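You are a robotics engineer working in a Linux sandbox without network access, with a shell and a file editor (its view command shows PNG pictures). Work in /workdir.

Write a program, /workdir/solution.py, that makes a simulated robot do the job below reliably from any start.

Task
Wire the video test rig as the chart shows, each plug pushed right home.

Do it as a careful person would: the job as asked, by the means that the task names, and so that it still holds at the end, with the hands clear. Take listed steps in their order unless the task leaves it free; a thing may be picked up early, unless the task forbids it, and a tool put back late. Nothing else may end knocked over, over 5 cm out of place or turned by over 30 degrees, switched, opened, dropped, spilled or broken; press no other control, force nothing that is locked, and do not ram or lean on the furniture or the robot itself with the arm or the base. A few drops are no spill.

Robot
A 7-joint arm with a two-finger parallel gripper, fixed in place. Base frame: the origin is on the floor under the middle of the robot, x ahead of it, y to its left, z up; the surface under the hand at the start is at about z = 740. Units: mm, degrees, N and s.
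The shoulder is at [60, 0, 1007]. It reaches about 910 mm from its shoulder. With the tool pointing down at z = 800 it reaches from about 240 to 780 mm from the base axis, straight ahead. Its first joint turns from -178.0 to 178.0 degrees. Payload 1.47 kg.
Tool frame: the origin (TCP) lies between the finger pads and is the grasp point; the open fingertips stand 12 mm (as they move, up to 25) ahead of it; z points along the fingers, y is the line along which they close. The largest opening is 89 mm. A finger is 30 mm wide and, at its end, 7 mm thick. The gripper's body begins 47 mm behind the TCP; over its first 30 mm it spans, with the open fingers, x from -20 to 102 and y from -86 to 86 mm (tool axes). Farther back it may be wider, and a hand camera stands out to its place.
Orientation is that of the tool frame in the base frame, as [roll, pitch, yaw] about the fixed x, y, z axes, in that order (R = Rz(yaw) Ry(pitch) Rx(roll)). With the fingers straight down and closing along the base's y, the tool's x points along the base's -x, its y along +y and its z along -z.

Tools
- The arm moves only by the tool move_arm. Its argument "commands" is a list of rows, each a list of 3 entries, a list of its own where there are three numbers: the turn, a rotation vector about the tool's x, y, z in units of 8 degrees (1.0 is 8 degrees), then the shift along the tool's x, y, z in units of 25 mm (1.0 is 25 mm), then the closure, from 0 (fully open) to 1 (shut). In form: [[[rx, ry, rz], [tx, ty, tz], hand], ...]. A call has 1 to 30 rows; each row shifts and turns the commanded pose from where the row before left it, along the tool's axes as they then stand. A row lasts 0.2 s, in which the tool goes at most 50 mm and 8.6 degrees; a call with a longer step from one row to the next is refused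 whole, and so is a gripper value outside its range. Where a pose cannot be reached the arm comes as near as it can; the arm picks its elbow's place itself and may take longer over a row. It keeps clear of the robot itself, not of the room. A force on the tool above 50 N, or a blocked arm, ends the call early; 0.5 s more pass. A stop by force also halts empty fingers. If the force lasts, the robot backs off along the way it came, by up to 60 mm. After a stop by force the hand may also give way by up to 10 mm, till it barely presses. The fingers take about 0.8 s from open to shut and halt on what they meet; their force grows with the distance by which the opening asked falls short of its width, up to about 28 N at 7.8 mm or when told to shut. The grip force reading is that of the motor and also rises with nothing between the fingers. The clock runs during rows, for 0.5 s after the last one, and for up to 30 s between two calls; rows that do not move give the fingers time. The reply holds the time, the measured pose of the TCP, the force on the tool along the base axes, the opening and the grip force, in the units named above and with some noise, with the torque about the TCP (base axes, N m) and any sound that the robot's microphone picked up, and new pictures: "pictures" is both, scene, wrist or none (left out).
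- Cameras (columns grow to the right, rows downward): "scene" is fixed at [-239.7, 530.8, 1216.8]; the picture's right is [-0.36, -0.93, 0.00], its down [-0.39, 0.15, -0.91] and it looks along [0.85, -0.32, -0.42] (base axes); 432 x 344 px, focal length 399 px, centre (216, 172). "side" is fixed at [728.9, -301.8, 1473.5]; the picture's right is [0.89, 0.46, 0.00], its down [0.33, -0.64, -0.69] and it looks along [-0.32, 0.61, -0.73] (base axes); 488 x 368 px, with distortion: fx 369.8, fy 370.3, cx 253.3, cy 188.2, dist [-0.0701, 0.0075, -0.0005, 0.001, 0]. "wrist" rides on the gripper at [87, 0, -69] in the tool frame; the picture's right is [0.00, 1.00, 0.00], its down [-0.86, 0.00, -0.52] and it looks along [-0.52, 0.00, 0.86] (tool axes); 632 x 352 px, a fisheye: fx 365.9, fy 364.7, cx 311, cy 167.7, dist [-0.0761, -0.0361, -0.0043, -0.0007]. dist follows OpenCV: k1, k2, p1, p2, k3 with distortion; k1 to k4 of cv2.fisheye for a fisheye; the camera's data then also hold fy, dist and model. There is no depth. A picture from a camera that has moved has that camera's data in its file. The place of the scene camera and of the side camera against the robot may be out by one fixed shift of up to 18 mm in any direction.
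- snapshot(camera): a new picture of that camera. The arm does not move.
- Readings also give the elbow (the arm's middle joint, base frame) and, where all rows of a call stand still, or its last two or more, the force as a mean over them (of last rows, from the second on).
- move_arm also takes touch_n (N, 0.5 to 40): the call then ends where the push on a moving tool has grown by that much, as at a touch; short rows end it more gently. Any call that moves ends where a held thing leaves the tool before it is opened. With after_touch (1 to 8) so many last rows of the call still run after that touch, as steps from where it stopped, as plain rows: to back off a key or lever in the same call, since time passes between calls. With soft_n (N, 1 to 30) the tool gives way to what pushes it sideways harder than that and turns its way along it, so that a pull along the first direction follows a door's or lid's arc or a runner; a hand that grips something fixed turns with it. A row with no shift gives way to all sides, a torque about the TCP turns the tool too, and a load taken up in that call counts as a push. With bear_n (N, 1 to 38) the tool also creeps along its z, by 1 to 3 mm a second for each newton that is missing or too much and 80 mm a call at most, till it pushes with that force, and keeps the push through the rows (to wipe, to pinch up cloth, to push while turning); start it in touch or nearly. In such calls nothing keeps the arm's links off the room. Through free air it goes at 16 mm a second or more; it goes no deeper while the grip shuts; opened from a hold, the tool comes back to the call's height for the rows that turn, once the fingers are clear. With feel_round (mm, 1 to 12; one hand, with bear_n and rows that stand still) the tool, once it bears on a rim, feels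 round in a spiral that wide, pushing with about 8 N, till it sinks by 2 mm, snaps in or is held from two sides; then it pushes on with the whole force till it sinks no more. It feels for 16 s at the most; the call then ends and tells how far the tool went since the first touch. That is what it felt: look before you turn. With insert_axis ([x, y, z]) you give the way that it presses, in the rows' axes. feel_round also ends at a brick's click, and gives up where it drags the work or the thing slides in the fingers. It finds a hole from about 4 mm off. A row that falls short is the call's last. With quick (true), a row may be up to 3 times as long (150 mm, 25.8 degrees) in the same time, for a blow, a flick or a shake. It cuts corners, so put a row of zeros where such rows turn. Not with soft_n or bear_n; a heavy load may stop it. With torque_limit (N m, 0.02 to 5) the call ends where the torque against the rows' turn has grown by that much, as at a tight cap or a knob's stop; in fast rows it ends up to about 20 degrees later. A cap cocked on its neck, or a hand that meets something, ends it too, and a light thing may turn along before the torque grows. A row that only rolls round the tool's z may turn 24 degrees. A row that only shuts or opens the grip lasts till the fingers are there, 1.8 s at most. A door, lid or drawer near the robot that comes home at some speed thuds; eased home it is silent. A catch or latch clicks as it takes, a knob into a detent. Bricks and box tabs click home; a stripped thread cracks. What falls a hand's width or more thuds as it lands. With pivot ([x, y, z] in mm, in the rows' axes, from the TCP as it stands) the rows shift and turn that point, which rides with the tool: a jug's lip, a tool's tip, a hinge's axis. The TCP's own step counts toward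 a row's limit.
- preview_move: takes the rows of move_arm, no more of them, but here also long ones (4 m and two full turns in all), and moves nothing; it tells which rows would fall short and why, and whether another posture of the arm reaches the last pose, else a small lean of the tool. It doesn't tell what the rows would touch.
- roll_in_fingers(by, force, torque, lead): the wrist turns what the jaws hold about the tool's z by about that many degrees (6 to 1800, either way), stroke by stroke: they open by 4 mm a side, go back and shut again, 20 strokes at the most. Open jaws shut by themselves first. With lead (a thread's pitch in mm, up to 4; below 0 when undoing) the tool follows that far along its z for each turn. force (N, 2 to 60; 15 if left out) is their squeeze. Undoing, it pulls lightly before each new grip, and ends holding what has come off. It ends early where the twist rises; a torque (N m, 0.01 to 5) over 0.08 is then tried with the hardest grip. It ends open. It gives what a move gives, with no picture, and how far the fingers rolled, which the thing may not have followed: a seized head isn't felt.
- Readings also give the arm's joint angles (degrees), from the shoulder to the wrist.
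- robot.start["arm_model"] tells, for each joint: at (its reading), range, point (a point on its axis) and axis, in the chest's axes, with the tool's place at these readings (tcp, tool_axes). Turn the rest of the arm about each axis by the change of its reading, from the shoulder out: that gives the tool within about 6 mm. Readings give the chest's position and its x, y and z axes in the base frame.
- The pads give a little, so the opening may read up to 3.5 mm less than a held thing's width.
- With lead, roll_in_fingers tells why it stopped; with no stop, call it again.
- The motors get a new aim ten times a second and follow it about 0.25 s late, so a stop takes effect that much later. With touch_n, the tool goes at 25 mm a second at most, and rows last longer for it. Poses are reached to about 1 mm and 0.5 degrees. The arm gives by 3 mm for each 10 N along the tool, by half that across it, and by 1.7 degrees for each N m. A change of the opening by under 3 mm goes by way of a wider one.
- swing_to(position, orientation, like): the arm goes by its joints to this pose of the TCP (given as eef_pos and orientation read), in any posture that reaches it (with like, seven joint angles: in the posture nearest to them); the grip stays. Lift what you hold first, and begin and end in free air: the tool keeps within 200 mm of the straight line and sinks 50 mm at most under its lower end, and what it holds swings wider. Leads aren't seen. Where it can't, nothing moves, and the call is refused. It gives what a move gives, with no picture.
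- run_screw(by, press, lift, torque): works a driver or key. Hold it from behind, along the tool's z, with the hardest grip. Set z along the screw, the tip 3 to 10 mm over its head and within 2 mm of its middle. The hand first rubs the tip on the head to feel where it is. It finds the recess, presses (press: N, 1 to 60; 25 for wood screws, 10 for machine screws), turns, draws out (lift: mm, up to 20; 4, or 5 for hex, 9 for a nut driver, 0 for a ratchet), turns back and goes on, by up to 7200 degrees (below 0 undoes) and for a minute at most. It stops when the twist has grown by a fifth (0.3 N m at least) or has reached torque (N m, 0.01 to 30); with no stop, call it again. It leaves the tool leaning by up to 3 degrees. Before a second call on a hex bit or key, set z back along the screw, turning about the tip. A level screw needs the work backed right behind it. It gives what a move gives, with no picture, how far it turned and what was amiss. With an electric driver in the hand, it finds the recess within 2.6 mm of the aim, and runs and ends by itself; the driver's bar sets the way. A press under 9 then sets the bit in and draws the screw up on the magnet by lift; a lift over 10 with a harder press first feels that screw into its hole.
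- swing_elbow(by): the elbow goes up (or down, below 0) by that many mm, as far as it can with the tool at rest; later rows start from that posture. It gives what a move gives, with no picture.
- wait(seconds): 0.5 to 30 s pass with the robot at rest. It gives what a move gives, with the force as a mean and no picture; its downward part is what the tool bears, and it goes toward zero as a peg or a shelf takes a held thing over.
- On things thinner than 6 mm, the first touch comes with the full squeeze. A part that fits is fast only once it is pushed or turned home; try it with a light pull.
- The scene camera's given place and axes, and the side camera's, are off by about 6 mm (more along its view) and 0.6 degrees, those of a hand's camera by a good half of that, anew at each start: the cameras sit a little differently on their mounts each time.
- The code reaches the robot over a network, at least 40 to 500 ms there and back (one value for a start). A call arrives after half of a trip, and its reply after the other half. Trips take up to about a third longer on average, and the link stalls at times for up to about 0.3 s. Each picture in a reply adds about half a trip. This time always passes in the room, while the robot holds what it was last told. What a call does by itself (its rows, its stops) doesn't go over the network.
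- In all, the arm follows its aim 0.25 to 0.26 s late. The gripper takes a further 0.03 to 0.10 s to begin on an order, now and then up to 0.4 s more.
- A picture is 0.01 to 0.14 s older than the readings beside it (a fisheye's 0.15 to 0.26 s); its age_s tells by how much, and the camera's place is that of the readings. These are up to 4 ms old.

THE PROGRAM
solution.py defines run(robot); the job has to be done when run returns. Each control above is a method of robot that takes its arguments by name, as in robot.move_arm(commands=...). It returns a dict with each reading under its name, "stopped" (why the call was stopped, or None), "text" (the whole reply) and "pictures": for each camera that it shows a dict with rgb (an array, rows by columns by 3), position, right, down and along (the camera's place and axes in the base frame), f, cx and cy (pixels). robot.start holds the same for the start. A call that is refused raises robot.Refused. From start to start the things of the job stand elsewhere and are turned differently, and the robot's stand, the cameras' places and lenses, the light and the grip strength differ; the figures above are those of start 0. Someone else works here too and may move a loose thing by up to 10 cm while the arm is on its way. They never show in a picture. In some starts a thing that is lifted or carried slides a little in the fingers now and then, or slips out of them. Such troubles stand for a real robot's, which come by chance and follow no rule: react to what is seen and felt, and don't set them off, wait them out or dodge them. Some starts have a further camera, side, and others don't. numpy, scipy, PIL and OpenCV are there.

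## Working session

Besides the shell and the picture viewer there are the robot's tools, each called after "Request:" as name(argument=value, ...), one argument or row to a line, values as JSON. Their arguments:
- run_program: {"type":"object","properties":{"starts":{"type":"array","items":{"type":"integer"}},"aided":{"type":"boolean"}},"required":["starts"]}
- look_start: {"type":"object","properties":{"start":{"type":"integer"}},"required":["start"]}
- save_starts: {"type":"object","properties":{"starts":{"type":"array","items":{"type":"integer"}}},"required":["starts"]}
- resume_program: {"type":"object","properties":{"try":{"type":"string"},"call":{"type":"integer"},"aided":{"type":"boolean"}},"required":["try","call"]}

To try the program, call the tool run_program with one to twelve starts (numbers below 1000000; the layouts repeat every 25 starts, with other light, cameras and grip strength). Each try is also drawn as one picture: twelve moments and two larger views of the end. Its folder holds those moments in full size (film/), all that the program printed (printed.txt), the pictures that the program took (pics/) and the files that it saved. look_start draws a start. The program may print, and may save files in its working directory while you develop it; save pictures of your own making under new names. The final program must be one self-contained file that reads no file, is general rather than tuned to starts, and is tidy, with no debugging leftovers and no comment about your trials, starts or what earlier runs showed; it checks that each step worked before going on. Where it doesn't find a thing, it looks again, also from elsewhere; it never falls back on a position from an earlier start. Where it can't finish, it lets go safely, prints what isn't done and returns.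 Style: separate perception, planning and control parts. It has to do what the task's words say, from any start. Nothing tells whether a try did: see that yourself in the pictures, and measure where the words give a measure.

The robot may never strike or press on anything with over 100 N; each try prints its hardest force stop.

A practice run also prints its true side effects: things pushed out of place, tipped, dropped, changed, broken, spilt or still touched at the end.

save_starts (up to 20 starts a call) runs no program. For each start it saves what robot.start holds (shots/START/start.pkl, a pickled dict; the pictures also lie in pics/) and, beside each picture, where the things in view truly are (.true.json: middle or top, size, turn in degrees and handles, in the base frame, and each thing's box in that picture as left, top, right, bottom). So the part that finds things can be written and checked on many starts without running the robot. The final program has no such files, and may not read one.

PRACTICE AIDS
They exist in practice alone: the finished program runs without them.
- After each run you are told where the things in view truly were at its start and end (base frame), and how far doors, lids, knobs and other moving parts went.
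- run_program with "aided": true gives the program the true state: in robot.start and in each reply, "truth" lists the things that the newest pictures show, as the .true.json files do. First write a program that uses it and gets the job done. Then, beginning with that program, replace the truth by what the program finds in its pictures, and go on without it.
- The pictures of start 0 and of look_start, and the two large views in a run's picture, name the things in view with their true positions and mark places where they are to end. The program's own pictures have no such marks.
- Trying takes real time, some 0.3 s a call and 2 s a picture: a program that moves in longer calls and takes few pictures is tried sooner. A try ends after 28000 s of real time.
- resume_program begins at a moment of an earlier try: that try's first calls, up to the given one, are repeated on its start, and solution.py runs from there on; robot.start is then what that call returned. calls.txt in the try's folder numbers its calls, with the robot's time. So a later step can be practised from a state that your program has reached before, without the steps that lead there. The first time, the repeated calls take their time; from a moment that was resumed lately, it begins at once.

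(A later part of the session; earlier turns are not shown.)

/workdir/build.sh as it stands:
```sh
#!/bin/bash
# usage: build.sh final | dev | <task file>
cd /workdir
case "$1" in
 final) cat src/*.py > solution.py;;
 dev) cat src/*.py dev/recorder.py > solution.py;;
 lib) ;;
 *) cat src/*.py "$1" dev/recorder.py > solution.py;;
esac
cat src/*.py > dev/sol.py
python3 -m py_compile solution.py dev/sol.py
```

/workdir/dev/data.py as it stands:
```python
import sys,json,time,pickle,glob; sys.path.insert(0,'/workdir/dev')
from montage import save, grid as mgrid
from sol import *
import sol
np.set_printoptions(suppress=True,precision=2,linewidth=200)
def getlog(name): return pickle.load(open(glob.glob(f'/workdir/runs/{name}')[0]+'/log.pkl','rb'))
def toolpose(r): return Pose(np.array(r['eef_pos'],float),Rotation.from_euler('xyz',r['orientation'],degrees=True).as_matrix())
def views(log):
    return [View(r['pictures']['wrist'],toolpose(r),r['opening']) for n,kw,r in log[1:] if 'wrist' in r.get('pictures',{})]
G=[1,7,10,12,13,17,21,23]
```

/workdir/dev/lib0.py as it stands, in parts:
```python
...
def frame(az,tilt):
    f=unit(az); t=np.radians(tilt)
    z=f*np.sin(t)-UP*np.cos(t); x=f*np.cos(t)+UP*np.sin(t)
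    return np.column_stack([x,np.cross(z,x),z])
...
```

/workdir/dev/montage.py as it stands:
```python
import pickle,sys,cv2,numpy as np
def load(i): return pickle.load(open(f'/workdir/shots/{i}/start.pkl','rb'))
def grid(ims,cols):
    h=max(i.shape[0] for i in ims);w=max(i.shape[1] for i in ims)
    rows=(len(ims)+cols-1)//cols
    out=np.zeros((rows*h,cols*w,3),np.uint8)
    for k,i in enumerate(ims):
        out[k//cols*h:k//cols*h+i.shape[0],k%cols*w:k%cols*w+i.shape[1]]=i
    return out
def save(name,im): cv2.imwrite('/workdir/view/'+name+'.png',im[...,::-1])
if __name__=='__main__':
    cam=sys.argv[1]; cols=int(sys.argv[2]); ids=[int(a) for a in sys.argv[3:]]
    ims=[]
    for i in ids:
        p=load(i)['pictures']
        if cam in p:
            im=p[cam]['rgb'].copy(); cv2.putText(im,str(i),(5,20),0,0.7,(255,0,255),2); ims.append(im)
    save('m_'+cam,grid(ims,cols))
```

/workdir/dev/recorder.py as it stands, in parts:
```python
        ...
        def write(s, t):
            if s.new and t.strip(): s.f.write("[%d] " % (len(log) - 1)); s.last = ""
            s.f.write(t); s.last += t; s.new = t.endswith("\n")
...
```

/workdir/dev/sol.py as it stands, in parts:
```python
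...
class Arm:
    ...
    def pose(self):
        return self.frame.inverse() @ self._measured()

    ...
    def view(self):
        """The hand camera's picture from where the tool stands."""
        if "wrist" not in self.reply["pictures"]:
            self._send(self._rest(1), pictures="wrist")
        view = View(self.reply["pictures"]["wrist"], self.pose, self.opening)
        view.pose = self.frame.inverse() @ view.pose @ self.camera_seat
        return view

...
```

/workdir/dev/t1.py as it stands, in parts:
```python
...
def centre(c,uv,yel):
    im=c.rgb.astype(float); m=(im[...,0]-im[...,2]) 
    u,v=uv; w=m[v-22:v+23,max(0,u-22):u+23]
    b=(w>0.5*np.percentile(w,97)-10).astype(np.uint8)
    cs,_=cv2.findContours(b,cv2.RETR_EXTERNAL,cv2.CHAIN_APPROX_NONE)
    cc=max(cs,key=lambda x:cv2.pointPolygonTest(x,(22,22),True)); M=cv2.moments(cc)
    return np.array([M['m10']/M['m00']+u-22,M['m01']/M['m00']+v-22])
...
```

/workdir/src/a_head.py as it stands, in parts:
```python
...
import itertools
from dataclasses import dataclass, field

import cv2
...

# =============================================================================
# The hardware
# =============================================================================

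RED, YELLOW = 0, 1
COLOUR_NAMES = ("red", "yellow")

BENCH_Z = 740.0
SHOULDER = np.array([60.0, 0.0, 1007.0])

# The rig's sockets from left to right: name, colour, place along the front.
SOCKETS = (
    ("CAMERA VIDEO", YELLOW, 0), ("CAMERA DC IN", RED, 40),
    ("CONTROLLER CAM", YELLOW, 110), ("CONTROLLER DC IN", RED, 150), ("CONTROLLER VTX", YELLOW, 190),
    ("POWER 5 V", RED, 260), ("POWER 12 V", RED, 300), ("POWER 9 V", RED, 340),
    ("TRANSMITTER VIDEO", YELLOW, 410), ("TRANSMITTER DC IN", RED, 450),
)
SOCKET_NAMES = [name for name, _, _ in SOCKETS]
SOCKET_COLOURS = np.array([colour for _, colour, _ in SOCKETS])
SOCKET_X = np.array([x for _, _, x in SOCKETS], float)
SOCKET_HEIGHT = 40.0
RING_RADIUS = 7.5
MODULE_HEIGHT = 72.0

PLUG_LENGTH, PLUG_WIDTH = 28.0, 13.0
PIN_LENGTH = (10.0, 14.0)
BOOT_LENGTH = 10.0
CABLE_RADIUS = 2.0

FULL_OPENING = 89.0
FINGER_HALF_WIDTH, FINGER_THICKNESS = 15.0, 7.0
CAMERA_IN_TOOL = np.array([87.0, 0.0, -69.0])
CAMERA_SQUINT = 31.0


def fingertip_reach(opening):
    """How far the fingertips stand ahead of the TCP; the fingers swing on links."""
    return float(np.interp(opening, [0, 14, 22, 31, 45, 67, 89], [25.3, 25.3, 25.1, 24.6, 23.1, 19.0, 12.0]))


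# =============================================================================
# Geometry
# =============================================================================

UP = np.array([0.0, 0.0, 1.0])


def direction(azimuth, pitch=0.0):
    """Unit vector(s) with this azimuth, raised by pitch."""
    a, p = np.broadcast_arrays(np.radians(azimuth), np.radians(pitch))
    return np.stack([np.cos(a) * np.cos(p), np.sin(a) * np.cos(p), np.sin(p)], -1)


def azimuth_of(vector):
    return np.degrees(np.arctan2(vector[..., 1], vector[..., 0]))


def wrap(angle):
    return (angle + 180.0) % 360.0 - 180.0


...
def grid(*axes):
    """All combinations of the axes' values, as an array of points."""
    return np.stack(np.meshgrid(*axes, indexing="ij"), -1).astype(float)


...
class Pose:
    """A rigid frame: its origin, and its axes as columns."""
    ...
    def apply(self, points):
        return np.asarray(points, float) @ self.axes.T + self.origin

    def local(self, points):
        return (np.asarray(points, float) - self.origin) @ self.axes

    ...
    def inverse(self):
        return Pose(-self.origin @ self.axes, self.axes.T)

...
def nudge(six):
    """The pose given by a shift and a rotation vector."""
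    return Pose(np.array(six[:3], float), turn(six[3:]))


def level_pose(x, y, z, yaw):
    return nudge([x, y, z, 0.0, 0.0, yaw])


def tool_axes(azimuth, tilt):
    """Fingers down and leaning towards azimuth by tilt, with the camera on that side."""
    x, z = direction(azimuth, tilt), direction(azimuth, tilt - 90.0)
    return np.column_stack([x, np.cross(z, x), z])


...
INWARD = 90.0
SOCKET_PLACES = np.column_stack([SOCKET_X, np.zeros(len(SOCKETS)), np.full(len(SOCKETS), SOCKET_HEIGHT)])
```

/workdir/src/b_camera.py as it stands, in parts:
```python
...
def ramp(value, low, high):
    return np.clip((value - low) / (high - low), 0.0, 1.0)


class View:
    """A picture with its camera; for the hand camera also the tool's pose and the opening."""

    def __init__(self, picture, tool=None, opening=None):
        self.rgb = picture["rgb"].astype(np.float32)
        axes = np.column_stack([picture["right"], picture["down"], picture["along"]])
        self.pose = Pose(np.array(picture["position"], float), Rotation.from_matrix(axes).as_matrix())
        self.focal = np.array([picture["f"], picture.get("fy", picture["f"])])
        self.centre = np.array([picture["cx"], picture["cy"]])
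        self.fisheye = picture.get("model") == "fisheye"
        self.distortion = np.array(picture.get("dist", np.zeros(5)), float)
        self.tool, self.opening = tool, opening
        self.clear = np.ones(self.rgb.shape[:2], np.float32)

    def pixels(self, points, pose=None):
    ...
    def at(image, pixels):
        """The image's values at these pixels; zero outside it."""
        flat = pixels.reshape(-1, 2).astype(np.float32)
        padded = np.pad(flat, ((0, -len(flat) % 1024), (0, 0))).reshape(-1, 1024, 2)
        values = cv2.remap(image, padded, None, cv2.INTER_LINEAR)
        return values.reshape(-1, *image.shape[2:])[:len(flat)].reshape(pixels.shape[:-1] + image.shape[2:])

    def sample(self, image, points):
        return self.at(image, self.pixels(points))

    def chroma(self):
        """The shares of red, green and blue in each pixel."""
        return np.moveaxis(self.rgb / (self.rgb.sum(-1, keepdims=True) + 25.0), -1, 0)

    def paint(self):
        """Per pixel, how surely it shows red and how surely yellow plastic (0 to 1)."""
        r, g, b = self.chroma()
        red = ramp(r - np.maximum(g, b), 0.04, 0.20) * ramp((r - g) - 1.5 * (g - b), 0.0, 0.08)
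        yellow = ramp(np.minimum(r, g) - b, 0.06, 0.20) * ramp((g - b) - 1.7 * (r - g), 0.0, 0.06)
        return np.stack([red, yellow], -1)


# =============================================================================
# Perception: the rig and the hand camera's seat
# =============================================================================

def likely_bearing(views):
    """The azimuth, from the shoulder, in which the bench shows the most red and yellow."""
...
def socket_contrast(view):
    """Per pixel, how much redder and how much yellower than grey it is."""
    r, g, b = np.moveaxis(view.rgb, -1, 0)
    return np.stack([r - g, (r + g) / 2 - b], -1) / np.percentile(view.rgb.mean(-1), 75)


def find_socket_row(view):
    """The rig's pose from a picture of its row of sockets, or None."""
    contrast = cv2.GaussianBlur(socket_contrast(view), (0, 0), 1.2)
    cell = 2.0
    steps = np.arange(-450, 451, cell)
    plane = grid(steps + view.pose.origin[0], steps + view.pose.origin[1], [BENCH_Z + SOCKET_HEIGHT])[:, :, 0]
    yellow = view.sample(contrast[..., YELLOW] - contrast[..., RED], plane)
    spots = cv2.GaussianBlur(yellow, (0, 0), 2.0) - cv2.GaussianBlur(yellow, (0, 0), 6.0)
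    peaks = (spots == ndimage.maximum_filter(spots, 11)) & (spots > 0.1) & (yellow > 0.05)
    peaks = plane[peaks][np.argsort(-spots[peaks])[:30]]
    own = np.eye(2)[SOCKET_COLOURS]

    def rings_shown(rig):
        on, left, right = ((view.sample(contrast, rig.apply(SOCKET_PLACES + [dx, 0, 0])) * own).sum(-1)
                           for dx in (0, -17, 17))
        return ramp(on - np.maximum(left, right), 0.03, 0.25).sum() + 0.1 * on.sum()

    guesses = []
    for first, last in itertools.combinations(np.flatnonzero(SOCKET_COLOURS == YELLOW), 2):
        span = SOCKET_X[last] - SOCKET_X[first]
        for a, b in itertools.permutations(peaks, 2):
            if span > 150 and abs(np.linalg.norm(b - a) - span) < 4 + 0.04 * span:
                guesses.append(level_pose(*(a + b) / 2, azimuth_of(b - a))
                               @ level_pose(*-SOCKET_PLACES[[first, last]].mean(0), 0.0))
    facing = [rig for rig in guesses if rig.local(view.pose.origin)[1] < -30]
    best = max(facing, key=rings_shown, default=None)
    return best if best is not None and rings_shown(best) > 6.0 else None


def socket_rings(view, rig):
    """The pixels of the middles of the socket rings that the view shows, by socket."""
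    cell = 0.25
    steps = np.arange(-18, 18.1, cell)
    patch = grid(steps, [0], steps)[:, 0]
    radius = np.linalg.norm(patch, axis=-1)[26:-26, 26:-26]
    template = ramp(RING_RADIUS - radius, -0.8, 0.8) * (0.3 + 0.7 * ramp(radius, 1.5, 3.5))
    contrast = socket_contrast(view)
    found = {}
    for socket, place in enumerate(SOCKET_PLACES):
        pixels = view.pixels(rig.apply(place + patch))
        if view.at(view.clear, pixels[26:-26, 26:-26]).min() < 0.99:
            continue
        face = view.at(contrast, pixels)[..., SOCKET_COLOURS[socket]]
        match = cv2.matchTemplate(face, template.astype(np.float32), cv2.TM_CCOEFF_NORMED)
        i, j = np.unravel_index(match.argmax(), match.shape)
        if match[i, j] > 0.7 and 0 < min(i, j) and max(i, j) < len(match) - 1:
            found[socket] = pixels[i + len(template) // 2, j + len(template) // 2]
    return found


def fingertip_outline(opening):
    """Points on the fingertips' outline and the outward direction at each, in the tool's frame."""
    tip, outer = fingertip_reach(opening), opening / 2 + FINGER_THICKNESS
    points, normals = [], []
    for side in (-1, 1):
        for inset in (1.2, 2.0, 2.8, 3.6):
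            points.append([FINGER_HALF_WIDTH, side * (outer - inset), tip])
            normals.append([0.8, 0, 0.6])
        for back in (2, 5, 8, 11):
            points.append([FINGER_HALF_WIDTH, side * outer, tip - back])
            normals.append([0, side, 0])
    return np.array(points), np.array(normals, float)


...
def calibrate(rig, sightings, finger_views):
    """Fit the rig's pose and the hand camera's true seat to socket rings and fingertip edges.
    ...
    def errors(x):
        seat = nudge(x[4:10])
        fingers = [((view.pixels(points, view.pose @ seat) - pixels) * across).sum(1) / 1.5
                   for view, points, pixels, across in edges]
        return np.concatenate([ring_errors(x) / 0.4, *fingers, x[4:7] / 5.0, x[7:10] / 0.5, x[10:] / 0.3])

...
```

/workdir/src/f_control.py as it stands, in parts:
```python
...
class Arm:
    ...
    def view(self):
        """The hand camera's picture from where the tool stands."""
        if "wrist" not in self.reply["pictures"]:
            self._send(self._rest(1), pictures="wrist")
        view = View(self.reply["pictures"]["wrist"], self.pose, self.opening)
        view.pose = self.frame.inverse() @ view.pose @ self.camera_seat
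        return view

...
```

View /workdir/view/z.png

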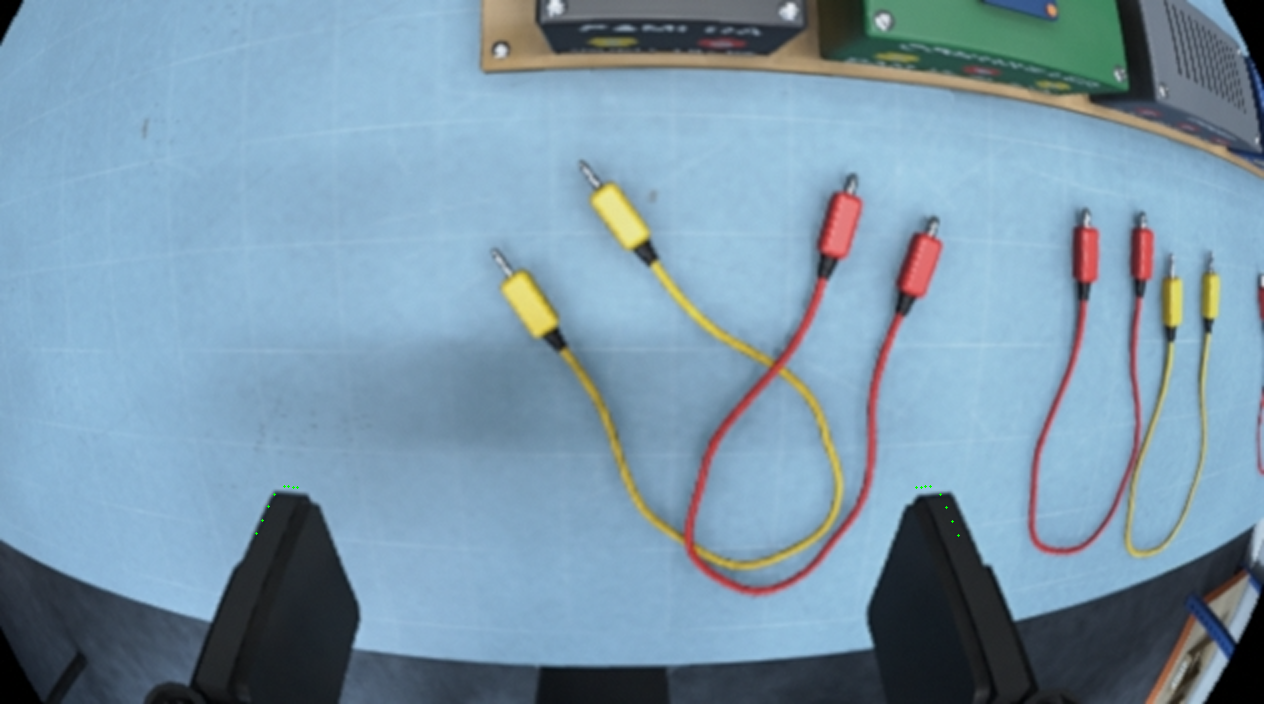

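```bash
cd /workdir && python3 - <<'E'
p='src/b_camera.py'; s=open(p).read()
s=s.replace("""    tip, outer = fingertip_reach(opening), opening / 2 + FINGER_THICKNESS
""","""    bevel = 1.4
    tip, outer = fingertip_reach(opening), opening / 2 + FINGER_THICKNESS + 0.3
""").replace("points.append([FINGER_HALF_WIDTH, side * (outer - inset), tip])","points.append([FINGER_HALF_WIDTH - bevel, side * (outer - inset), tip])")
s=s.replace("""x[4:7] / 5.0, x[7:10] / 0.5, x[10:] / 0.3])""","""x[4:7] / 5.0, x[7:10] / 0.5, x[10:] / 0.3,
                               [(rig.origin[2] + x[2] - BENCH_Z) / ZS]])""")
open(p,'w').write(s)
E
./build.sh lib && cd dev && cat > t7.py <<'E'
from data import *
C=pickle.load(open('cal.pkl','rb'))
D={}
for s in G:
    V=views(getlog(f'006_start{s}')); rig,seat=C[s]; S=[]
    for v in V:
        p=v.pose; v.pose=p@seat; ok=rig.local(p.origin); r=socket_rings(v,rig) if -ok[1]/(ok[2]-40)>.3 else {}; v.pose=p
        S.append((v,r))
    D[s]=(V,S)
for name,idx,f,zs in [('all',range(17),[],99),('all+f',range(17),[2,10],99),('all+f+z',range(17),[2,10],.5),('noside+f',[0,1,13,14,15,16],[2,10],99),('noside+f+z',[0,1,13,14,15,16],[2,10],.5),('2side+f',[0,1,5,6,13,14,15,16],[2,10],99)]:
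    sol.ZS=zs; R=[]
    for s in G:
        V,S=D[s]; rig,seat,e=calibrate(C[s][0],[S[i] for i in idx if S[i][1]],[V[i] for i in f])
        d=rig.origin-[394.7,500.7,740]; d[:2]=(d[:2]+17)%35.355-17
        R.append([*d,azimuth_of(rig.axes[:,1])-45,e])
    R=np.array(R); print(name,R.mean(0),R.std(0))
E
python3 t7.py
```

```text
all [-0.02 -0.01 -0.41 -0.03  0.09] [0.7  0.5  0.73 0.07 0.01]
all+f [-0.14 -0.02 -0.55 -0.01  0.1 ] [0.56 0.42 0.46 0.06 0.02]
all+f+z [-0.15 -0.03 -0.42 -0.    0.1 ] [0.56 0.42 0.36 0.06 0.02]
noside+f [-0.22  0.58 -0.95 -0.08  0.09] [0.66 0.72 0.62 0.08 0.02]
noside+f+z [ 0.21  0.9  -0.27 -0.09  0.09] [0.55 0.65 0.15 0.09 0.01]
2side+f [ 0.06  0.38 -0.64 -0.08  0.09] [0.65 0.31 0.46 0.09 0.01]
```

```bash
cd /workdir && python3 - <<'E'
p='src/b_camera.py'; s=open(p).read()
s=s.replace("/ ZS]","/ 0.5]")
a=s.index("def find_socket_row(view):"); b=s.index("def socket_rings")
s=s[:a]+'''def find_dot_row(view, height, scales):
    """Ten dots at this height, spaced and coloured like the sockets at a scale within these limits, or None."""
    contrast = cv2.GaussianBlur(socket_contrast(view), (0, 0), 1.2)
    steps = np.arange(-500, 501, 2.0)
    plane = grid(steps + view.pose.origin[0], steps + view.pose.origin[1], [height])[:, :, 0]
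    yellow = view.sample(contrast[..., YELLOW] - contrast[..., RED], plane)
    spots = cv2.GaussianBlur(yellow, (0, 0), 2.0) - cv2.GaussianBlur(yellow, (0, 0), 6.0)
    peaks = (spots == ndimage.maximum_filter(spots, 11)) & (spots > 0.1) & (yellow > 0.05)
    peaks = plane[peaks][np.argsort(-spots[peaks])[:30]]
    own = np.eye(2)[SOCKET_COLOURS]

    def dots_shown(dots):
        aside = (dots[1] - dots[0]) * 0.43
        on, left, right = ((view.sample(contrast, dots + shift) * own).sum(-1) for shift in (0, -aside, aside))
        return ramp(on - np.maximum(left, right), 0.03, 0.25).sum() + 0.1 * on.sum()

    guesses = []
    for first, last in itertools.combinations(SOCKET_X[SOCKET_COLOURS == YELLOW], 2):
        for a, b in itertools.permutations(peaks, 2):
            left_to_right = np.cross(b - a, a - view.pose.origin)[2] > 0
            if last - first > 150 and left_to_right and scales[0] < np.linalg.norm(b - a) / (last - first) < scales[1]:
                guesses.append(a + np.outer((SOCKET_X - first) / (last - first), b - a))
    best = max(guesses, key=dots_shown, default=None)
    return best if best is not None and dots_shown(best) > 6.0 else None


def row_frame(dots):
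    """The level frame whose origin is the middle of a row of dots and whose x runs along it."""
    return level_pose(*dots.mean(0), azimuth_of(dots[-1] - dots[0]))


def find_rig(view):
    """The rig's rough pose from a picture of its sockets, or None."""
    dots = find_dot_row(view, BENCH_Z + SOCKET_HEIGHT, (0.94, 1.06))
    return None if dots is None else row_frame(dots) @ level_pose(*-SOCKET_PLACES.mean(0), 0.0)


'''+s[b:]
s=s.rstrip()+'''


# =============================================================================
# Perception: the chart
# =============================================================================

def pairings(items):
    """All ways of splitting the items into pairs."""
    if not items:
        yield []
    for mate in items[1:]:
        for rest in pairings([item for item in items[1:] if item != mate]):
            yield [(items[0], mate)] + rest


def read_chart(view):
    """The pairs of sockets that the chart joins, or None if the view does not show them all.

    The chart draws the sockets as a row of dots; each line runs down from one, across, and up to another.
    """
    dots = find_dot_row(view, CHART_DOT_HEIGHT, (0.6, 1.0))
    if dots is None:
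        return None
    row = row_frame(dots)
    places = row.local(dots)[:, 0]
    columns = np.round(places - places[0]).astype(int)
    sheet = grid(places[0] + np.arange(columns[-1] + 1), [0], -np.arange(8, 200))[:, 0]
    ink = ramp(cv2.dilate(view.paint(), np.ones((5, 5))), 0.1, 0.4)
    reds, yellows = (np.flatnonzero(SOCKET_COLOURS == colour).tolist() for colour in (RED, YELLOW))
    readings = []
    for lean in range(0, 70, 2):
        blank = 1 - view.sample(ink, (row @ nudge([0, 0, 0, -lean, 0, 0])).apply(sheet))
        down, across = np.cumsum(blank[columns], 1), np.cumsum(blank, 0)[columns]

        def gaps(a, b):
            return (down[a] + down[b] + across[b] - across[a])[:, SOCKET_COLOURS[a]].min()

        for red, yellow in itertools.product(pairings(reds), pairings(yellows)):
            readings.append((sum(gaps(*pair) for pair in red + yellow), sorted(red + yellow)))
    missing, wiring = min(readings)
    runner_up = min(gap for gap, other in readings if other != wiring)
    print("DBG chart", round(missing), round(runner_up), dots[[0, -1]].round())
    return wiring if missing < 60 and runner_up > missing + 15 else None


'''
open(p,'w').write(s)
p='src/a_head.py'; s=open(p).read()
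s=s.replace("MODULE_HEIGHT = 72.0","MODULE_HEIGHT = 78.0\nCHART_DOT_HEIGHT = 170.0")
open(p,'w').write(s)
E
./build.sh lib && cd dev && cat > t7.py <<'E'
from data import *
C=pickle.load(open('cal.pkl','rb'))
for s in G:
    V=views(getlog(f'006_start{s}')); rig,seat=C[s]
    r=find_rig(V[0]); print(s,rig.local(r.origin),rig.local(r.apply([450,0,0])))
    for v in V[8:10]:
        v.pose=rig.inverse()@v.pose@seat
        print('   ',read_chart(v))
E
time python3 t7.py | tr -d '\n' | sed 's/DBG/\n/g'
```

```text
1 [-1.82  6.24  0.19] [448.15   1.56   0.19]
 chart 16 43 [[-24. 227. 170.] [333. 251. 170.]]    [(0, 2), (1, 5), (3, 6), (4, 8), (7, 9)]
 chart 20 44 [[-21. 227. 170.] [333. 251. 170.]]    [(0, 2), (1, 5), (3, 6), (4, 8), (7, 9)]7 [-2.36  7.56  0.36] [447.64  10.15   0.36]
 chart 17 42 [[ 65. 262. 170.] [423. 282. 170.]]    [(0, 2), (1, 5), (3, 6), (4, 8), (7, 9)]
 chart 17 42 [[ 65. 260. 170.] [421. 280. 170.]]    [(0, 2), (1, 5), (3, 6), (4, 8), (7, 9)]10 [-3.25  4.49  0.63] [446.75   4.68   0.63]
 chart 19 45 [[147. 219. 170.] [505. 230. 170.]]    [(0, 2), (1, 5), (3, 6), (4, 8), (7, 9)]
 chart 18 41 [[145. 218. 170.] [501. 229. 170.]]    [(0, 2), (1, 5), (3, 6), (4, 8), (7, 9)]12 [-1.42  3.45  0.74] [448.58   1.51   0.74]
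 chart 20 47 [[121. 229. 170.] [478. 256. 170.]]    [(0, 2), (1, 5), (3, 6), (4, 8), (7, 9)]
 chart 20 45 [[123. 228. 170.] [477. 252. 170.]]    [(0, 2), (1, 5), (3, 6), (4, 8), (7, 9)]13 [9.46 0.3  0.94] [459.46   0.42   0.94]
 chart 18 42 [[142. 208. 170.] [496. 241. 170.]]    [(0, 2), (1, 5), (3, 6), (4, 8), (7, 9)]
 chart 16 38 [[143. 209. 170.] [498. 242. 170.]]    [(0, 2), (1, 5), (3, 6), (4, 8), (7, 9)]17 [-3.99  3.4   1.72] [446.     4.64   1.72]
 chart 31 57 [[-37. 263. 170.] [316. 219. 170.]]    [(0, 2), (1, 5), (3, 6), (4, 8), (7, 9)]
 chart 22 47 [[-35. 262. 170.] [316. 218. 170.]]    [(0, 2), (1, 5), (3, 6), (4, 8), (7, 9)]21 [ 4.    3.2  -0.32] [453.99   6.02  -0.32]
 chart 17 43 [[-18. 246. 170.] [338. 228. 170.]]    [(0, 2), (1, 5), (3, 6), (4, 8), (7, 9)]
 chart 19 44 [[-17. 243. 170.] [338. 229. 170.]]    [(0, 2), (1, 5), (3, 6), (4, 8), (7, 9)]23 [-3.14 -0.53 -0.82] [446.86   0.11  -0.82]
 chart 18 44 [[-34. 263. 170.] [323. 269. 170.]]    [(0, 2), (1, 5), (3, 6), (4, 8), (7, 9)]
 chart 19 44 [[-37. 262. 170.] [319. 271. 170.]]    [(0, 2), (1, 5), (3, 6), (4, 8), (7, 9)]
real	0m6.822s
user	0m6.861s
sys	0m0.184s
```

```bash
cd /workdir && python3 - <<'E'
p='src/b_camera.py'; s=open(p).read()
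s=s.replace('''    print("DBG chart", round(missing), round(runner_up), dots[[0, -1]].round())\n''','')
s=s.replace('''    def __init__(self, picture, tool=None, opening=None):''','''    def __init__(self, picture):''')
s=s.replace('''        self.tool, self.opening = tool, opening
        self.clear = np.ones(self.rgb.shape[:2], np.float32)
''','''        self.tool = self.opening = None
        self.clear = np.ones(self.rgb.shape[:2], np.float32)

    def note_hand(self, tool, opening):
        """Keep where the hand was, and mark the pixels that its fingers hide."""
        self.tool, self.opening = tool, opening
        for side in (-1, 1):
            hull = cv2.convexHull(self.pixels(tool.apply(finger_corners(opening, side))).round().astype(np.int32))
            cv2.fillConvexPoly(self.clear, hull, 0.0)
''')
s=s.replace('''    def chroma(self):
        """The shares of red, green and blue in each pixel."""
        return np.moveaxis(self.rgb / (self.rgb.sum(-1, keepdims=True) + 25.0), -1, 0)

    def paint(self):''','''    @cached_property
    def paint(self):''').replace("r, g, b = self.chroma()","r, g, b = np.moveaxis(self.rgb / (self.rgb.sum(-1, keepdims=True) + 25.0), -1, 0)")
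s=s.replace('''        return np.stack([red, yellow], -1)
''','''        return np.stack([red, yellow], -1)

    @cached_property
    def black(self):
        """Per pixel, how surely it shows something black, like a plug's boot (0 to 1)."""
        light = self.rgb.max(-1)
        return 1 - ramp(light / np.percentile(light, 65), 0.35, 0.65).astype(np.float32)
''').replace(".paint()",".paint")
open(p,'w').write(s)
p='src/a_head.py'; s=open(p).read()
s=s.replace("from dataclasses import dataclass, field\n","from dataclasses import dataclass, replace\nfrom functools import cached_property\n")
s=s.replace('''19.0, 12.0]))
''','''19.0, 12.0]))


def finger_corners(opening, side):
    """The corners of a wedge that holds the finger on this side (-1 or 1), in the tool's frame."""
    tip = fingertip_reach(opening)
    return np.array([[x, side * (opening / 2 + out), tip - back] for x in (-FINGER_HALF_WIDTH, FINGER_HALF_WIDTH)
                     for out, back in ((0, 0), (FINGER_THICKNESS + 1, 0), (0, 55), (22, 55))])
''')
open(p,'w').write(s)
p='src/f_control.py'; s=open(p).read()
s=s.replace('''        view = View(self.reply["pictures"]["wrist"], self.pose, self.opening)
        view.pose = self.frame.inverse() @ view.pose @ self.camera_seat
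''','''        view = View(self.reply["pictures"]["wrist"])
        view.pose = self.frame.inverse() @ view.pose @ self.camera_seat
        view.note_hand(self.pose, self.opening)
''')
open(p,'w').write(s)
E
cat >> dev/data.py <<'E'
def mkview(r,rig=None,seat=None):
    v=View(r['pictures']['wrist']); t=toolpose(r)
    if rig is not None: v.pose=rig.inverse()@v.pose@seat; t=rig.inverse()@t
    v.note_hand(t,r['opening']); v.reply=r; return v
def views(log,rig=None,seat=None): return [mkview(r,rig,seat) for n,kw,r in log[1:] if 'wrist' in r.get('pictures',{}) and 'eef_pos' in r]
def gathered(s):
    rig,seat=pickle.load(open('/workdir/dev/cal.pkl','rb'))[s]; log=getlog(f'006_start{s}'); return views(log,rig,seat),rig,log
def true_plugs(truth,rig):
    out=[]
    for t in truth:
        if 'plug' not in t['name']: continue
        c=int('yellow' in t['name']); az=t['yaw']+90; p=np.array(t['centre'])-2*c*direction(az)
        out.append((c,rig.local(p),wrap(az-azimuth_of(rig.axes[:,0])),t.get('tilt')))
    return out
E
cat > src/c_bench.py <<'E'
# =============================================================================
# Perception: plugs and leads
# =============================================================================

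@dataclass(eq=False)
class Plug:
    """A plug: the middle of its body, the way its pin points, and the socket that it is in, if any."""
    colour: int
    centre: np.ndarray
    azimuth: float
    pitch: float = 0.0
    socket: int = None

    @property
    def heading(self):
        return direction(self.azimuth, self.pitch)

    @property
    def pose(self):
        return Pose(self.centre, tool_axes(self.azimuth, self.pitch) * [1, -1, -1])

    @property
    def tip(self):
        return self.centre + (PLUG_LENGTH / 2 + PIN_LENGTH[self.colour]) * self.heading

    @property
    def tail(self):
        return self.centre - (PLUG_LENGTH / 2 + BOOT_LENGTH) * self.heading


@dataclass(eq=False)
class Lead:
    """Two plugs and points along the cable from the first to the second."""
    plugs: tuple
    cable: np.ndarray


def seated_plug(socket):
    """A plug that is right home in this socket."""
    return Plug(SOCKET_COLOURS[socket], SOCKET_PLACES[socket] - [0, PLUG_LENGTH / 2, 0], INWARD, socket=socket)


class BenchMap:
    """What several views agree on at each point over the bench: red, yellow, black."""

    LOW, CELL, SHAPE = np.array([-240.0, -480.0, -7.0]), np.array([1.5, 1.5, 4.5]), (624, 324, 14)
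    BLACK = 2

    def __init__(self, views):
        self.views = views
        coarse = 6
        rows, columns = (np.arange(-1, n // coarse + 1) * coarse + (coarse - 1) / 2 for n in self.SHAPE[:2])
        layers = [np.dstack([view.paint, view.black, view.clear]) * view.clear[..., None] for view in views]
        levels = []
        for level in range(self.SHAPE[2]):
            points = self.LOW + self.CELL * grid(rows, columns, [level])[:, :, 0]
            total = 0.0
            for view, layer in zip(views, layers):
                nearness = (300.0 / np.linalg.norm(points - view.pose.origin, axis=-1)) ** 3
                fine = cv2.resize(np.dstack([view.pixels(points), nearness]).astype(np.float32), None,
                                  fx=coarse, fy=coarse)[coarse:-coarse, coarse:-coarse]
                total = total + cv2.remap(layer, fine[..., :2], None, cv2.INTER_LINEAR) * fine[..., 2:]
            levels.append(total)
        totals = np.moveaxis(np.stack(levels, 2), -1, 0)
        self.shares = totals[:3] / (totals[3] + 1e-3)
        self.unseen = (totals[3] < 0.02).astype(np.float32)

    def sample(self, volume, points):
        cells = np.moveaxis((points - self.LOW) / self.CELL, -1, 0)
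        return ndimage.map_coordinates(volume, cells, order=1)

    def plug_likeness(self, colour, centres, headings):
        """How well plugs at these places would explain the map; 1 at best."""
        sides = np.cross(UP, headings)

        def share(channel, along, across):
            offsets = grid(along, across).reshape(-1, 2, *[1] * centres.ndim)
            points = centres + offsets[:, 0] * headings + offsets[:, 1] * sides
            return self.sample(self.shares[channel], points).mean(0)

        body = share(colour, np.linspace(-12, 12, 7), [-4.5, 0, 4.5])
        around = (2 * share(colour, [-10, 0, 10], [-9, 9]) + share(colour, [-17, 17], [-5, 5])) / 3
        boot = share(self.BLACK, [-17, -19.5, -22], [-1, 1])
        return 0.7 * body + 0.3 * boot - 0.3 * around


def plug_guesses(bench, colour):
    """Rough poses of the plugs of one colour with their likeness, the likeliest first."""
    thick = ndimage.uniform_filter(bench.shares[colour], (7, 7, 1))
    thick += 0.1 * ndimage.uniform_filter(bench.shares[colour], (13, 13, 3))
    spots = bench.LOW + bench.CELL * np.argwhere((thick > 0.7) & (thick == ndimage.maximum_filter(thick, (7, 7, 9))))
    azimuths, pitches, along, across = np.moveaxis(
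        grid(np.arange(-180, 180, 7.5), [-25, 0, 25], np.arange(-10, 11, 2), [-2, 0, 2]).reshape(-1, 4), -1, 0)
    headings = direction(azimuths, pitches)
    guesses = []
    for spot in spots:
        centres = spot + along[:, None] * headings + across[:, None] * np.cross(UP, headings)
        likeness = bench.plug_likeness(colour, centres, headings) - 0.001 * np.abs(pitches)
        best = likeness.argmax()
        guesses.append((likeness[best], Plug(colour, centres[best], azimuths[best], pitches[best])))
    return sorted(guesses, key=lambda guess: -guess[0])


def bevelled_box(size, bevel):
    signs = grid([-1, 1], [-1, 1], [-1, 1]).reshape(-1, 1, 3)
    return (signs * (np.array(size) / 2 - bevel * (1 - np.eye(3)))).reshape(-1, 3)


BODY_CORNERS = bevelled_box([PLUG_LENGTH, PLUG_WIDTH, PLUG_WIDTH], 1.5)


def outside_by(corners, pixels):
    """How far the pixels lie outside the convex outline of the corners; negative within it."""
    hull = corners[cv2.convexHull(corners.astype(np.float32), returnPoints=False)[:, 0]]
    normals = (np.roll(hull, -1, 0) - hull)[:, ::-1] * [1, -1]
    normals /= np.linalg.norm(normals, axis=1, keepdims=True) + 1e-9
    return (pixels @ normals.T - (hull * normals).sum(1)).max(1)


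def fit_plug(plug, views, doubt):
    """Fit a plug's outline to the views; doubt is how far its x, y, z, azimuth and pitch may be out.

    Gives the fitted plug and the share of its outline that shows its colour.
    """
    def moved(x):
        return replace(plug, centre=plug.centre + x[:3], azimuth=plug.azimuth + x[3], pitch=plug.pitch + x[4])

    patches = []
    for view in views:
        corners = view.pixels(plug.pose.apply(BODY_CORNERS))
        margin = 4.0 * view.focal[0] / np.linalg.norm(plug.centre - view.pose.origin)
        low, high = np.floor(corners.min(0) - margin), corners.max(0) + margin
        pixels = grid(np.arange(low[0], high[0]), np.arange(low[1], high[1])).reshape(-1, 2)
        pixels = pixels[(outside_by(corners, pixels) < margin) & (view.at(view.clear, pixels) > 0.5)]
        if len(pixels):
            patches.append((view, pixels, view.at(view.paint, pixels)[:, plug.colour]))
    if not patches:
        return plug, 0.0
    seen = np.concatenate([paint for _, _, paint in patches])

    def drawn(x):
        corners = moved(x).pose.apply(BODY_CORNERS)
        outside = np.concatenate([outside_by(view.pixels(corners), pixels) for view, pixels, _ in patches])
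        return 0.5 - 0.5 * np.tanh((outside - x[5]) / 0.8)

    scale = np.array([*doubt, 0.5])
    x = least_squares(lambda x: np.concatenate([(drawn(x) - seen) / 0.7, x / scale]), np.zeros(6),
                      x_scale=scale, ftol=1e-4, max_nfev=20).x
    plug.dbg = x[5]
    return moved(x), float(np.average(seen, weights=drawn(x) + 1e-9))


def find_plugs(bench):
    """The plugs that the map shows, loose or in sockets."""
    plugs = []
    for colour in (RED, YELLOW):
        found = []
        for likeness, guess in plug_guesses(bench, colour):
            if likeness > 0.3 and all((np.abs(other.pose.local(guess.centre))[:2] > [20, 9]).any() for other in found):
                plug, shown = fit_plug(guess, bench.views, (4, 4, 6, 10, 15))
                plug.dbg = (likeness, shown, guess.dbg)
                found.append(plug)
        plugs += found
    return plugs


E
./build.sh lib && cd dev && cat > t7.py <<'E'
from data import *
for s in G:
    V,rig,log=gathered(s); t=time.time(); B=BenchMap(V[10:17]); t1=time.time(); P=find_plugs(B); t2=time.time()
    T=true_plugs(sum([r.get('truth',[]) for n,k,r in log[-12:]],[]),rig)
    R=[]
    for p in P:
        c,q,az,tl=min(T,key=lambda t:np.linalg.norm(t[1]-p.centre))
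        R.append([*p.pose.local(q)[:2],p.centre[2],wrap(p.azimuth-az),p.pitch,*p.dbg])
    R=np.array(R); good=np.abs(R[:,:2]).max(1)<5
    print(s,len(P),'%.1f %.1f'%(t1-t,t2-t1),R[good].mean(0),R[good].std(0),R[good][:,5].min().round(2)); 
    if (~good).any(): print(R[~good])
    if s==1:
        v=V[8]; tip=[]
        for v in V[8:10]+V[1:2]:
            g=grid(np.arange(430,490),np.arange(20,90),np.arange(80,200)); tip.append(v.sample(v.paint,g)[...,0])
        m=np.min(tip,0)>.5; print('antenna',g[m].min(0),g[m].max(0),g[m].mean(0))
E
python3 t7.py
```

```text
1 11 0.7 0.8 [ 0.79 -0.13  7.17  0.2  -0.18  0.91  0.9  -0.66] [0.3  0.39 0.33 0.74 2.5  0.01 0.01 0.1 ] 0.89
[[-111.45   -9.96    2.39 -173.76    1.75    0.47    0.76   -3.04]]
antenna [431.  37.  81.] [474.  57. 137.] [452.21  46.38 110.3 ]
7 12 0.7 0.9 [ 0.34 -0.55  6.94 -0.22 -1.5   0.88  0.87 -0.62] [0.62 0.28 0.43 1.02 3.28 0.03 0.03 0.13] 0.84
[[141.08 -56.96   1.96  17.29  -6.57   0.7    0.7   -2.38]
 [115.22 123.11   0.16 -47.52   9.04   0.7    0.63  -2.07]]
10 18 0.7 1.2 [ 0.52  0.15  6.27  0.3   0.2   0.9   0.91 -0.52] [0.64 0.47 0.19 0.76 2.95 0.03 0.01 0.27] 0.84
[[-179.35  226.29    6.54 -141.72  -27.55    0.79    0.73    0.22]
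 [-291.87  -71.93   43.7   145.28    8.85    0.78    0.75   -0.51]
 [  63.44  164.64    1.53  -72.65    9.45    0.78    0.75   -1.77]
 [-290.26  -71.35   34.5   148.16    6.42    0.76    0.73   -0.39]
 [-144.68 -264.92   29.33  102.8    23.95    0.76    0.73   -0.18]
 [  29.69 -265.59   42.2    57.     31.91    0.76    0.74   -0.1 ]
 [-281.96   72.47   51.64  170.98   -1.14    0.75    0.74   -0.5 ]
 [  54.89 -149.25    4.13   65.33  -36.03    0.75    0.7    -1.16]]
12 12 0.6 0.8 [-0.82  0.55  7.07  0.71  0.75  0.91  0.9  -0.62] [0.42 0.55 0.31 0.78 3.99 0.02 0.   0.26] 0.86
[[-368.54   13.94    5.58 -149.68   -6.12    0.54    0.53   -0.98]
 [ -50.71 -166.05    3.88  103.83    1.24    0.68    0.71   -3.32]]
13 10 0.7 0.6 [ 0.83  0.28  6.99  0.11 -1.26  0.92  0.92 -0.48] [0.43 0.27 0.62 0.46 1.08 0.01 0.   0.14] 0.91
17 17 0.6 0.9 [ 0.48 -0.    6.85  0.1  -0.68  0.92  0.91 -0.72] [0.46 0.49 0.4  0.51 1.32 0.01 0.   0.12] 0.9
[[-347.64  -50.07   19.74  164.48    1.95    0.65    0.54   -1.02]
 [-306.44 -109.14   43.17  147.08    8.03    0.64    0.54   -1.28]
 [-308.07 -138.26   29.24  146.3     9.52    0.63    0.53   -1.14]
 [-315.86  -95.05   37.44  151.53    6.39    0.63    0.53   -1.21]
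 [-302.44   69.27   51.85  176.99   -5.88    0.63    0.54   -1.29]
 [-351.31   52.77   12.23 -177.13   -4.11    0.6     0.53   -0.95]
 [-357.25  -11.93   52.64  162.05    6.73    0.57    0.53   -1.23]]
21 20 0.7 1.4 [ 0.71 -0.68  7.68  0.13 -0.05  0.92  0.91 -0.72] [0.3  0.22 0.46 0.63 2.43 0.01 0.01 0.14] 0.9
[[-209.71  316.86   -0.23 -145.39  -29.24    0.74    0.58   -0.17]
 [-366.46 -115.79   52.17  162.39    6.39    0.73    0.66   -0.85]
 [ 117.97 -306.25   47.98   64.45   28.52    0.7     0.6    -0.47]
 [-381.61  -67.     41.02  172.66    3.93    0.69    0.63   -0.72]
 [-177.81  315.63   16.18 -145.81  -29.28    0.67    0.58   -0.22]
 [-153.8   303.76   34.72 -117.34  -28.4     0.67    0.6    -0.38]
 [-387.5     0.84   34.93 -175.9    -3.1     0.66    0.62   -0.69]
 [  23.32 -160.39    2.22   62.94   -2.48    0.64    0.78   -3.72]
 [-369.84 -128.78   16.68  138.6     6.98    0.59    0.57   -0.7 ]
 [ -71.32  -23.99    2.4   160.69  -16.34    0.36    0.57   -3.36]]
23 10 0.7 0.8 [-0.56  0.35  6.23  0.73  2.    0.86  0.84 -1.07] [0.84 0.45 0.46 0.92 1.23 0.04 0.05 0.15] 0.78
```

```bash
cd /workdir/dev && cat >> data.py <<'E'
def drawmap(B,P=(),leads=(),k=1):
    m=B.shares[:2].max(-1); b=B.shares[2][...,3]
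    im=(m[0][...,None]*[255,0,0]+m[1][...,None]*[255,255,0]+b[...,None]*[0,40,110]+B.unseen[...,2,None]*[50,50,50]).clip(0,255).astype(np.uint8)
    im=cv2.resize(np.ascontiguousarray(im.transpose(1,0,2)[::-1]),None,fx=k,fy=k)
    def px(p): q=((p-B.LOW)/B.CELL)[...,:2]+.5; q[...,1]=B.SHAPE[1]-q[...,1]; return (q*k).astype(np.int32)
    for p in P: cv2.line(im,tuple(px(p.centre)),tuple(px(p.tip+5*p.heading)),(0,255,0) if p.socket is None else (255,255,255),1)
    for l,c in zip(leads,[(0,255,255),(255,255,255),(0,255,0),(255,0,255),(0,0,255)]): cv2.polylines(im,[px(l.cable)],False,c,1)
    return im
E
cat > t8.py <<'E'
from data import *
ims=[]
for s in (10,21,17,7):
    V,rig,log=gathered(s); B=BenchMap(V[10:17]); P=find_plugs(B); ims.append(drawmap(B,P))
save('z',mgrid(ims,2))
E
python3 t8.py
```

```text
(no output)
```

View /workdir/view/z.png

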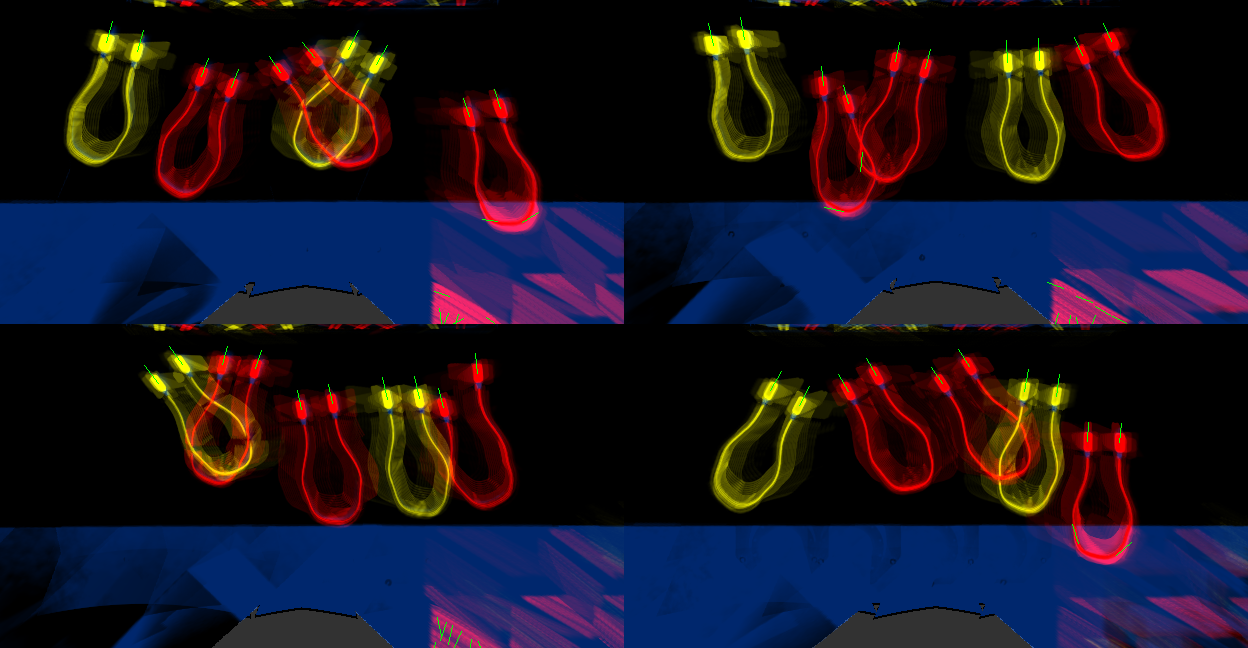

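```bash
cd /workdir && python3 - <<'E'
p='src/b_camera.py'; s=open(p).read()
s=s.replace('''        r, g, b = np.moveaxis(self.rgb / (self.rgb.sum(-1, keepdims=True) + 25.0), -1, 0)
        red = ramp(r - np.maximum(g, b), 0.04, 0.20) * ramp((r - g) - 1.5 * (g - b), 0.0, 0.08)
        yellow = ramp(np.minimum(r, g) - b, 0.06, 0.20) * ramp((g - b) - 1.7 * (r - g), 0.0, 0.06)
''','''        light = self.rgb.sum(-1, keepdims=True)
        r, g, b = np.moveaxis(self.rgb / np.maximum(light, 0.7 * float(np.percentile(light, 65))), -1, 0)
        red = ramp(r - np.maximum(g, b), 0.02, 0.18) * ramp((r - g) - 1.5 * (g - b), 0.0, 0.08)
        yellow = ramp(np.minimum(r, g) - b, 0.02, 0.16) * ramp((g - b) - 1.7 * (r - g), 0.0, 0.06)
''')
open(p,'w').write(s)
p='src/c_bench.py'; s=open(p).read()
s=s.replace('''        boot = share(self.BLACK, [-17, -19.5, -22], [-1, 1])
        return 0.7 * body + 0.3 * boot - 0.3 * around''','''        boot = share(self.BLACK, [-17, -19.5, -22], [-1, 1])
        off_bench = share(self.BLACK, [-20, 0], [-14, 14])
        return 0.7 * body + 0.3 * boot - 0.3 * around - 0.5 * off_bench''')
s=s.replace("LOW, CELL, SHAPE = np.array([-240.0, -480.0, -7.0]), np.array([1.5, 1.5, 4.5]), (624, 324, 14)","LOW, CELL, SHAPE = np.array([-240.0, -426.0, -7.0]), np.array([1.5, 1.5, 4.5]), (624, 288, 14)")
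s+='''def follow_cable(evidence, bench, plug, steps):
    """The likeliest courses of a plug's cable over so many steps: their points and their costs."""
    bends = grid(np.arange(-30, 31, 6), [-12, 0, 12]).reshape(-1, 2)
    stiffness = (bends[:, 0] / 28) ** 2 + (bends[:, 1] / 50) ** 2
    paths, angles, costs = plug.tail[None, None], np.array([[plug.azimuth + 180, -plug.pitch]]), np.zeros(1)
    for _ in range(steps):
        angles = (angles[:, None] + bends).reshape(-1, 2)
        angles[:, 1] = np.clip(angles[:, 1], -60, 60)
        parents = np.arange(len(angles)) // len(bends)
        points = paths[parents, -1] + CABLE_STEP * direction(*angles.T)
        costs = (costs[:, None] + stiffness).ravel() + 3 * (1 - bench.sample(evidence, points)) ** 2
        order = np.argsort(costs)
        cells = np.column_stack([points / [3, 3, 8], angles[:, 0] % 360 / 20])[order] // 1
        keep = order[np.sort(np.unique(cells @ [1e9, 1e6, 1e3, 1], return_index=True)[1])[:400]]
        paths = np.concatenate([paths[parents[keep]], points[keep, None]], 1)
        angles, costs = angles[keep], costs[keep]
    return paths, costs


def trace_cables(bench, plugs):
    """For each two of these plugs of one colour, the cost and the course of the likeliest cable between them."""
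    evidence = np.maximum(bench.shares[plugs[0].colour], 0.5 * bench.unseen)
    halves = [follow_cable(evidence, bench, plug, round(CABLE_LENGTH / 2 / CABLE_STEP)) for plug in plugs]
    cables = {}
    for i, j in itertools.combinations(range(len(plugs)), 2):
        (a, cost_a), (b, cost_b) = halves[i], halves[j]
        way_a, way_b = (a[:, None, -1] - a[:, None, -2]) / CABLE_STEP, (b[:, -2] - b[:, -1]) / CABLE_STEP
        gap, way = b[:, -1] - a[:, None, -1], (way_a + way_b) / 2
        along = (gap * way).sum(-1)
        aside = (gap - along[..., None] * way) / [3, 3, 8]
        joint = (along / 10) ** 2 + (aside ** 2).sum(-1) + 3 * ((way_a - way_b) ** 2).sum(-1)
        costs = cost_a[:, None] + cost_b + np.minimum(joint, 40)
        k, m = np.unravel_index(costs.argmin(), costs.shape)
        cables[i, j] = costs[k, m], np.concatenate([a[k], b[m, ::-1]]), along[k, m]
    return cables


'''
open(p,'w').write(s)
p='src/a_head.py'; s=open(p).read()
s=s.replace("CABLE_RADIUS = 2.0","CABLE_RADIUS, CABLE_LENGTH, CABLE_STEP = 2.0, 350.0, 5.0")
open(p,'w').write(s)
E
./build.sh lib && cd dev && cat > t8.py <<'E'
from data import *
ims=[]
for s in G:
    V,rig,log=gathered(s); B=BenchMap(V[10:17]); P=find_plugs(B); L=[]
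    print(s,np.array([p.dbg[0] for p in P]))
    P=[p for p in P if p.dbg[0]>.6]; t=time.time()
    for c in (0,1):
        Q=[p for p in P if p.colour==c]; C=trace_cables(B,Q)
        R=sorted((sum(C[p][0] for p in m),m) for m in pairings(list(range(len(Q)))))
        print('   %.0f %.0f'%(R[0][0],R[1][0]),np.array([C[p][2] for p in R[0][1]]).round(),end='')
        L+=[Lead(None,C[p][1]) for p in R[0][1]]
    print(' %.1fs'%(time.time()-t))
    ims.append(drawmap(B,P,L))
save('z',mgrid([ims[k] for k in (0,2,3,6)],2))
E
python3 t8.py
```

```text
1 [0.92 0.92 0.89 0.89 0.87 0.84 0.47 0.91 0.89 0.89 0.89]
   47 96 [12. 10. 11.]   60 136 [11. 10.] 1.6s
7 [0.92 0.9  0.89 0.89 0.86 0.86 0.9  0.9  0.89 0.88]
   32 108 [12. 10.  7.]   23 100 [ 8. 10.] 1.5s
10 [0.91 0.9  0.83 0.82 0.82 0.8  0.39 0.33 0.33 0.92 0.88 0.88 0.88 0.36]
   30 106 [ 9. 12.  3.]   48 125 [11. 10.] 1.7s
12 [0.91 0.91 0.9  0.9  0.89 0.87 0.91 0.9  0.9  0.89]
   53 120 [12. 11. 10.]   31 107 [9. 7.] 1.6s
13 [0.92 0.91 0.91 0.91 0.9  0.9  0.93 0.92 0.9  0.9  0.39]
   35 112 [10.  9.  7.]   31 107 [11. 12.] 1.6s
17 [0.94 0.93 0.91 0.91 0.9  0.89 0.89 0.89 0.89 0.89]
   63 138 [14. 10.  9.]   37 113 [ 9. 11.] 1.6s
21 [0.93 0.91 0.89 0.89 0.88 0.86 0.35 0.94 0.92 0.91 0.9 ]
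   36 111 [9. 9. 7.]   26 103 [ 9. 11.] 1.6s
23 [0.92 0.9  0.9  0.87 0.87 0.86 0.92 0.9  0.86 0.86]
   79 152 [10. 11. 16.]   46 122 [11. 12.] 1.6s
```

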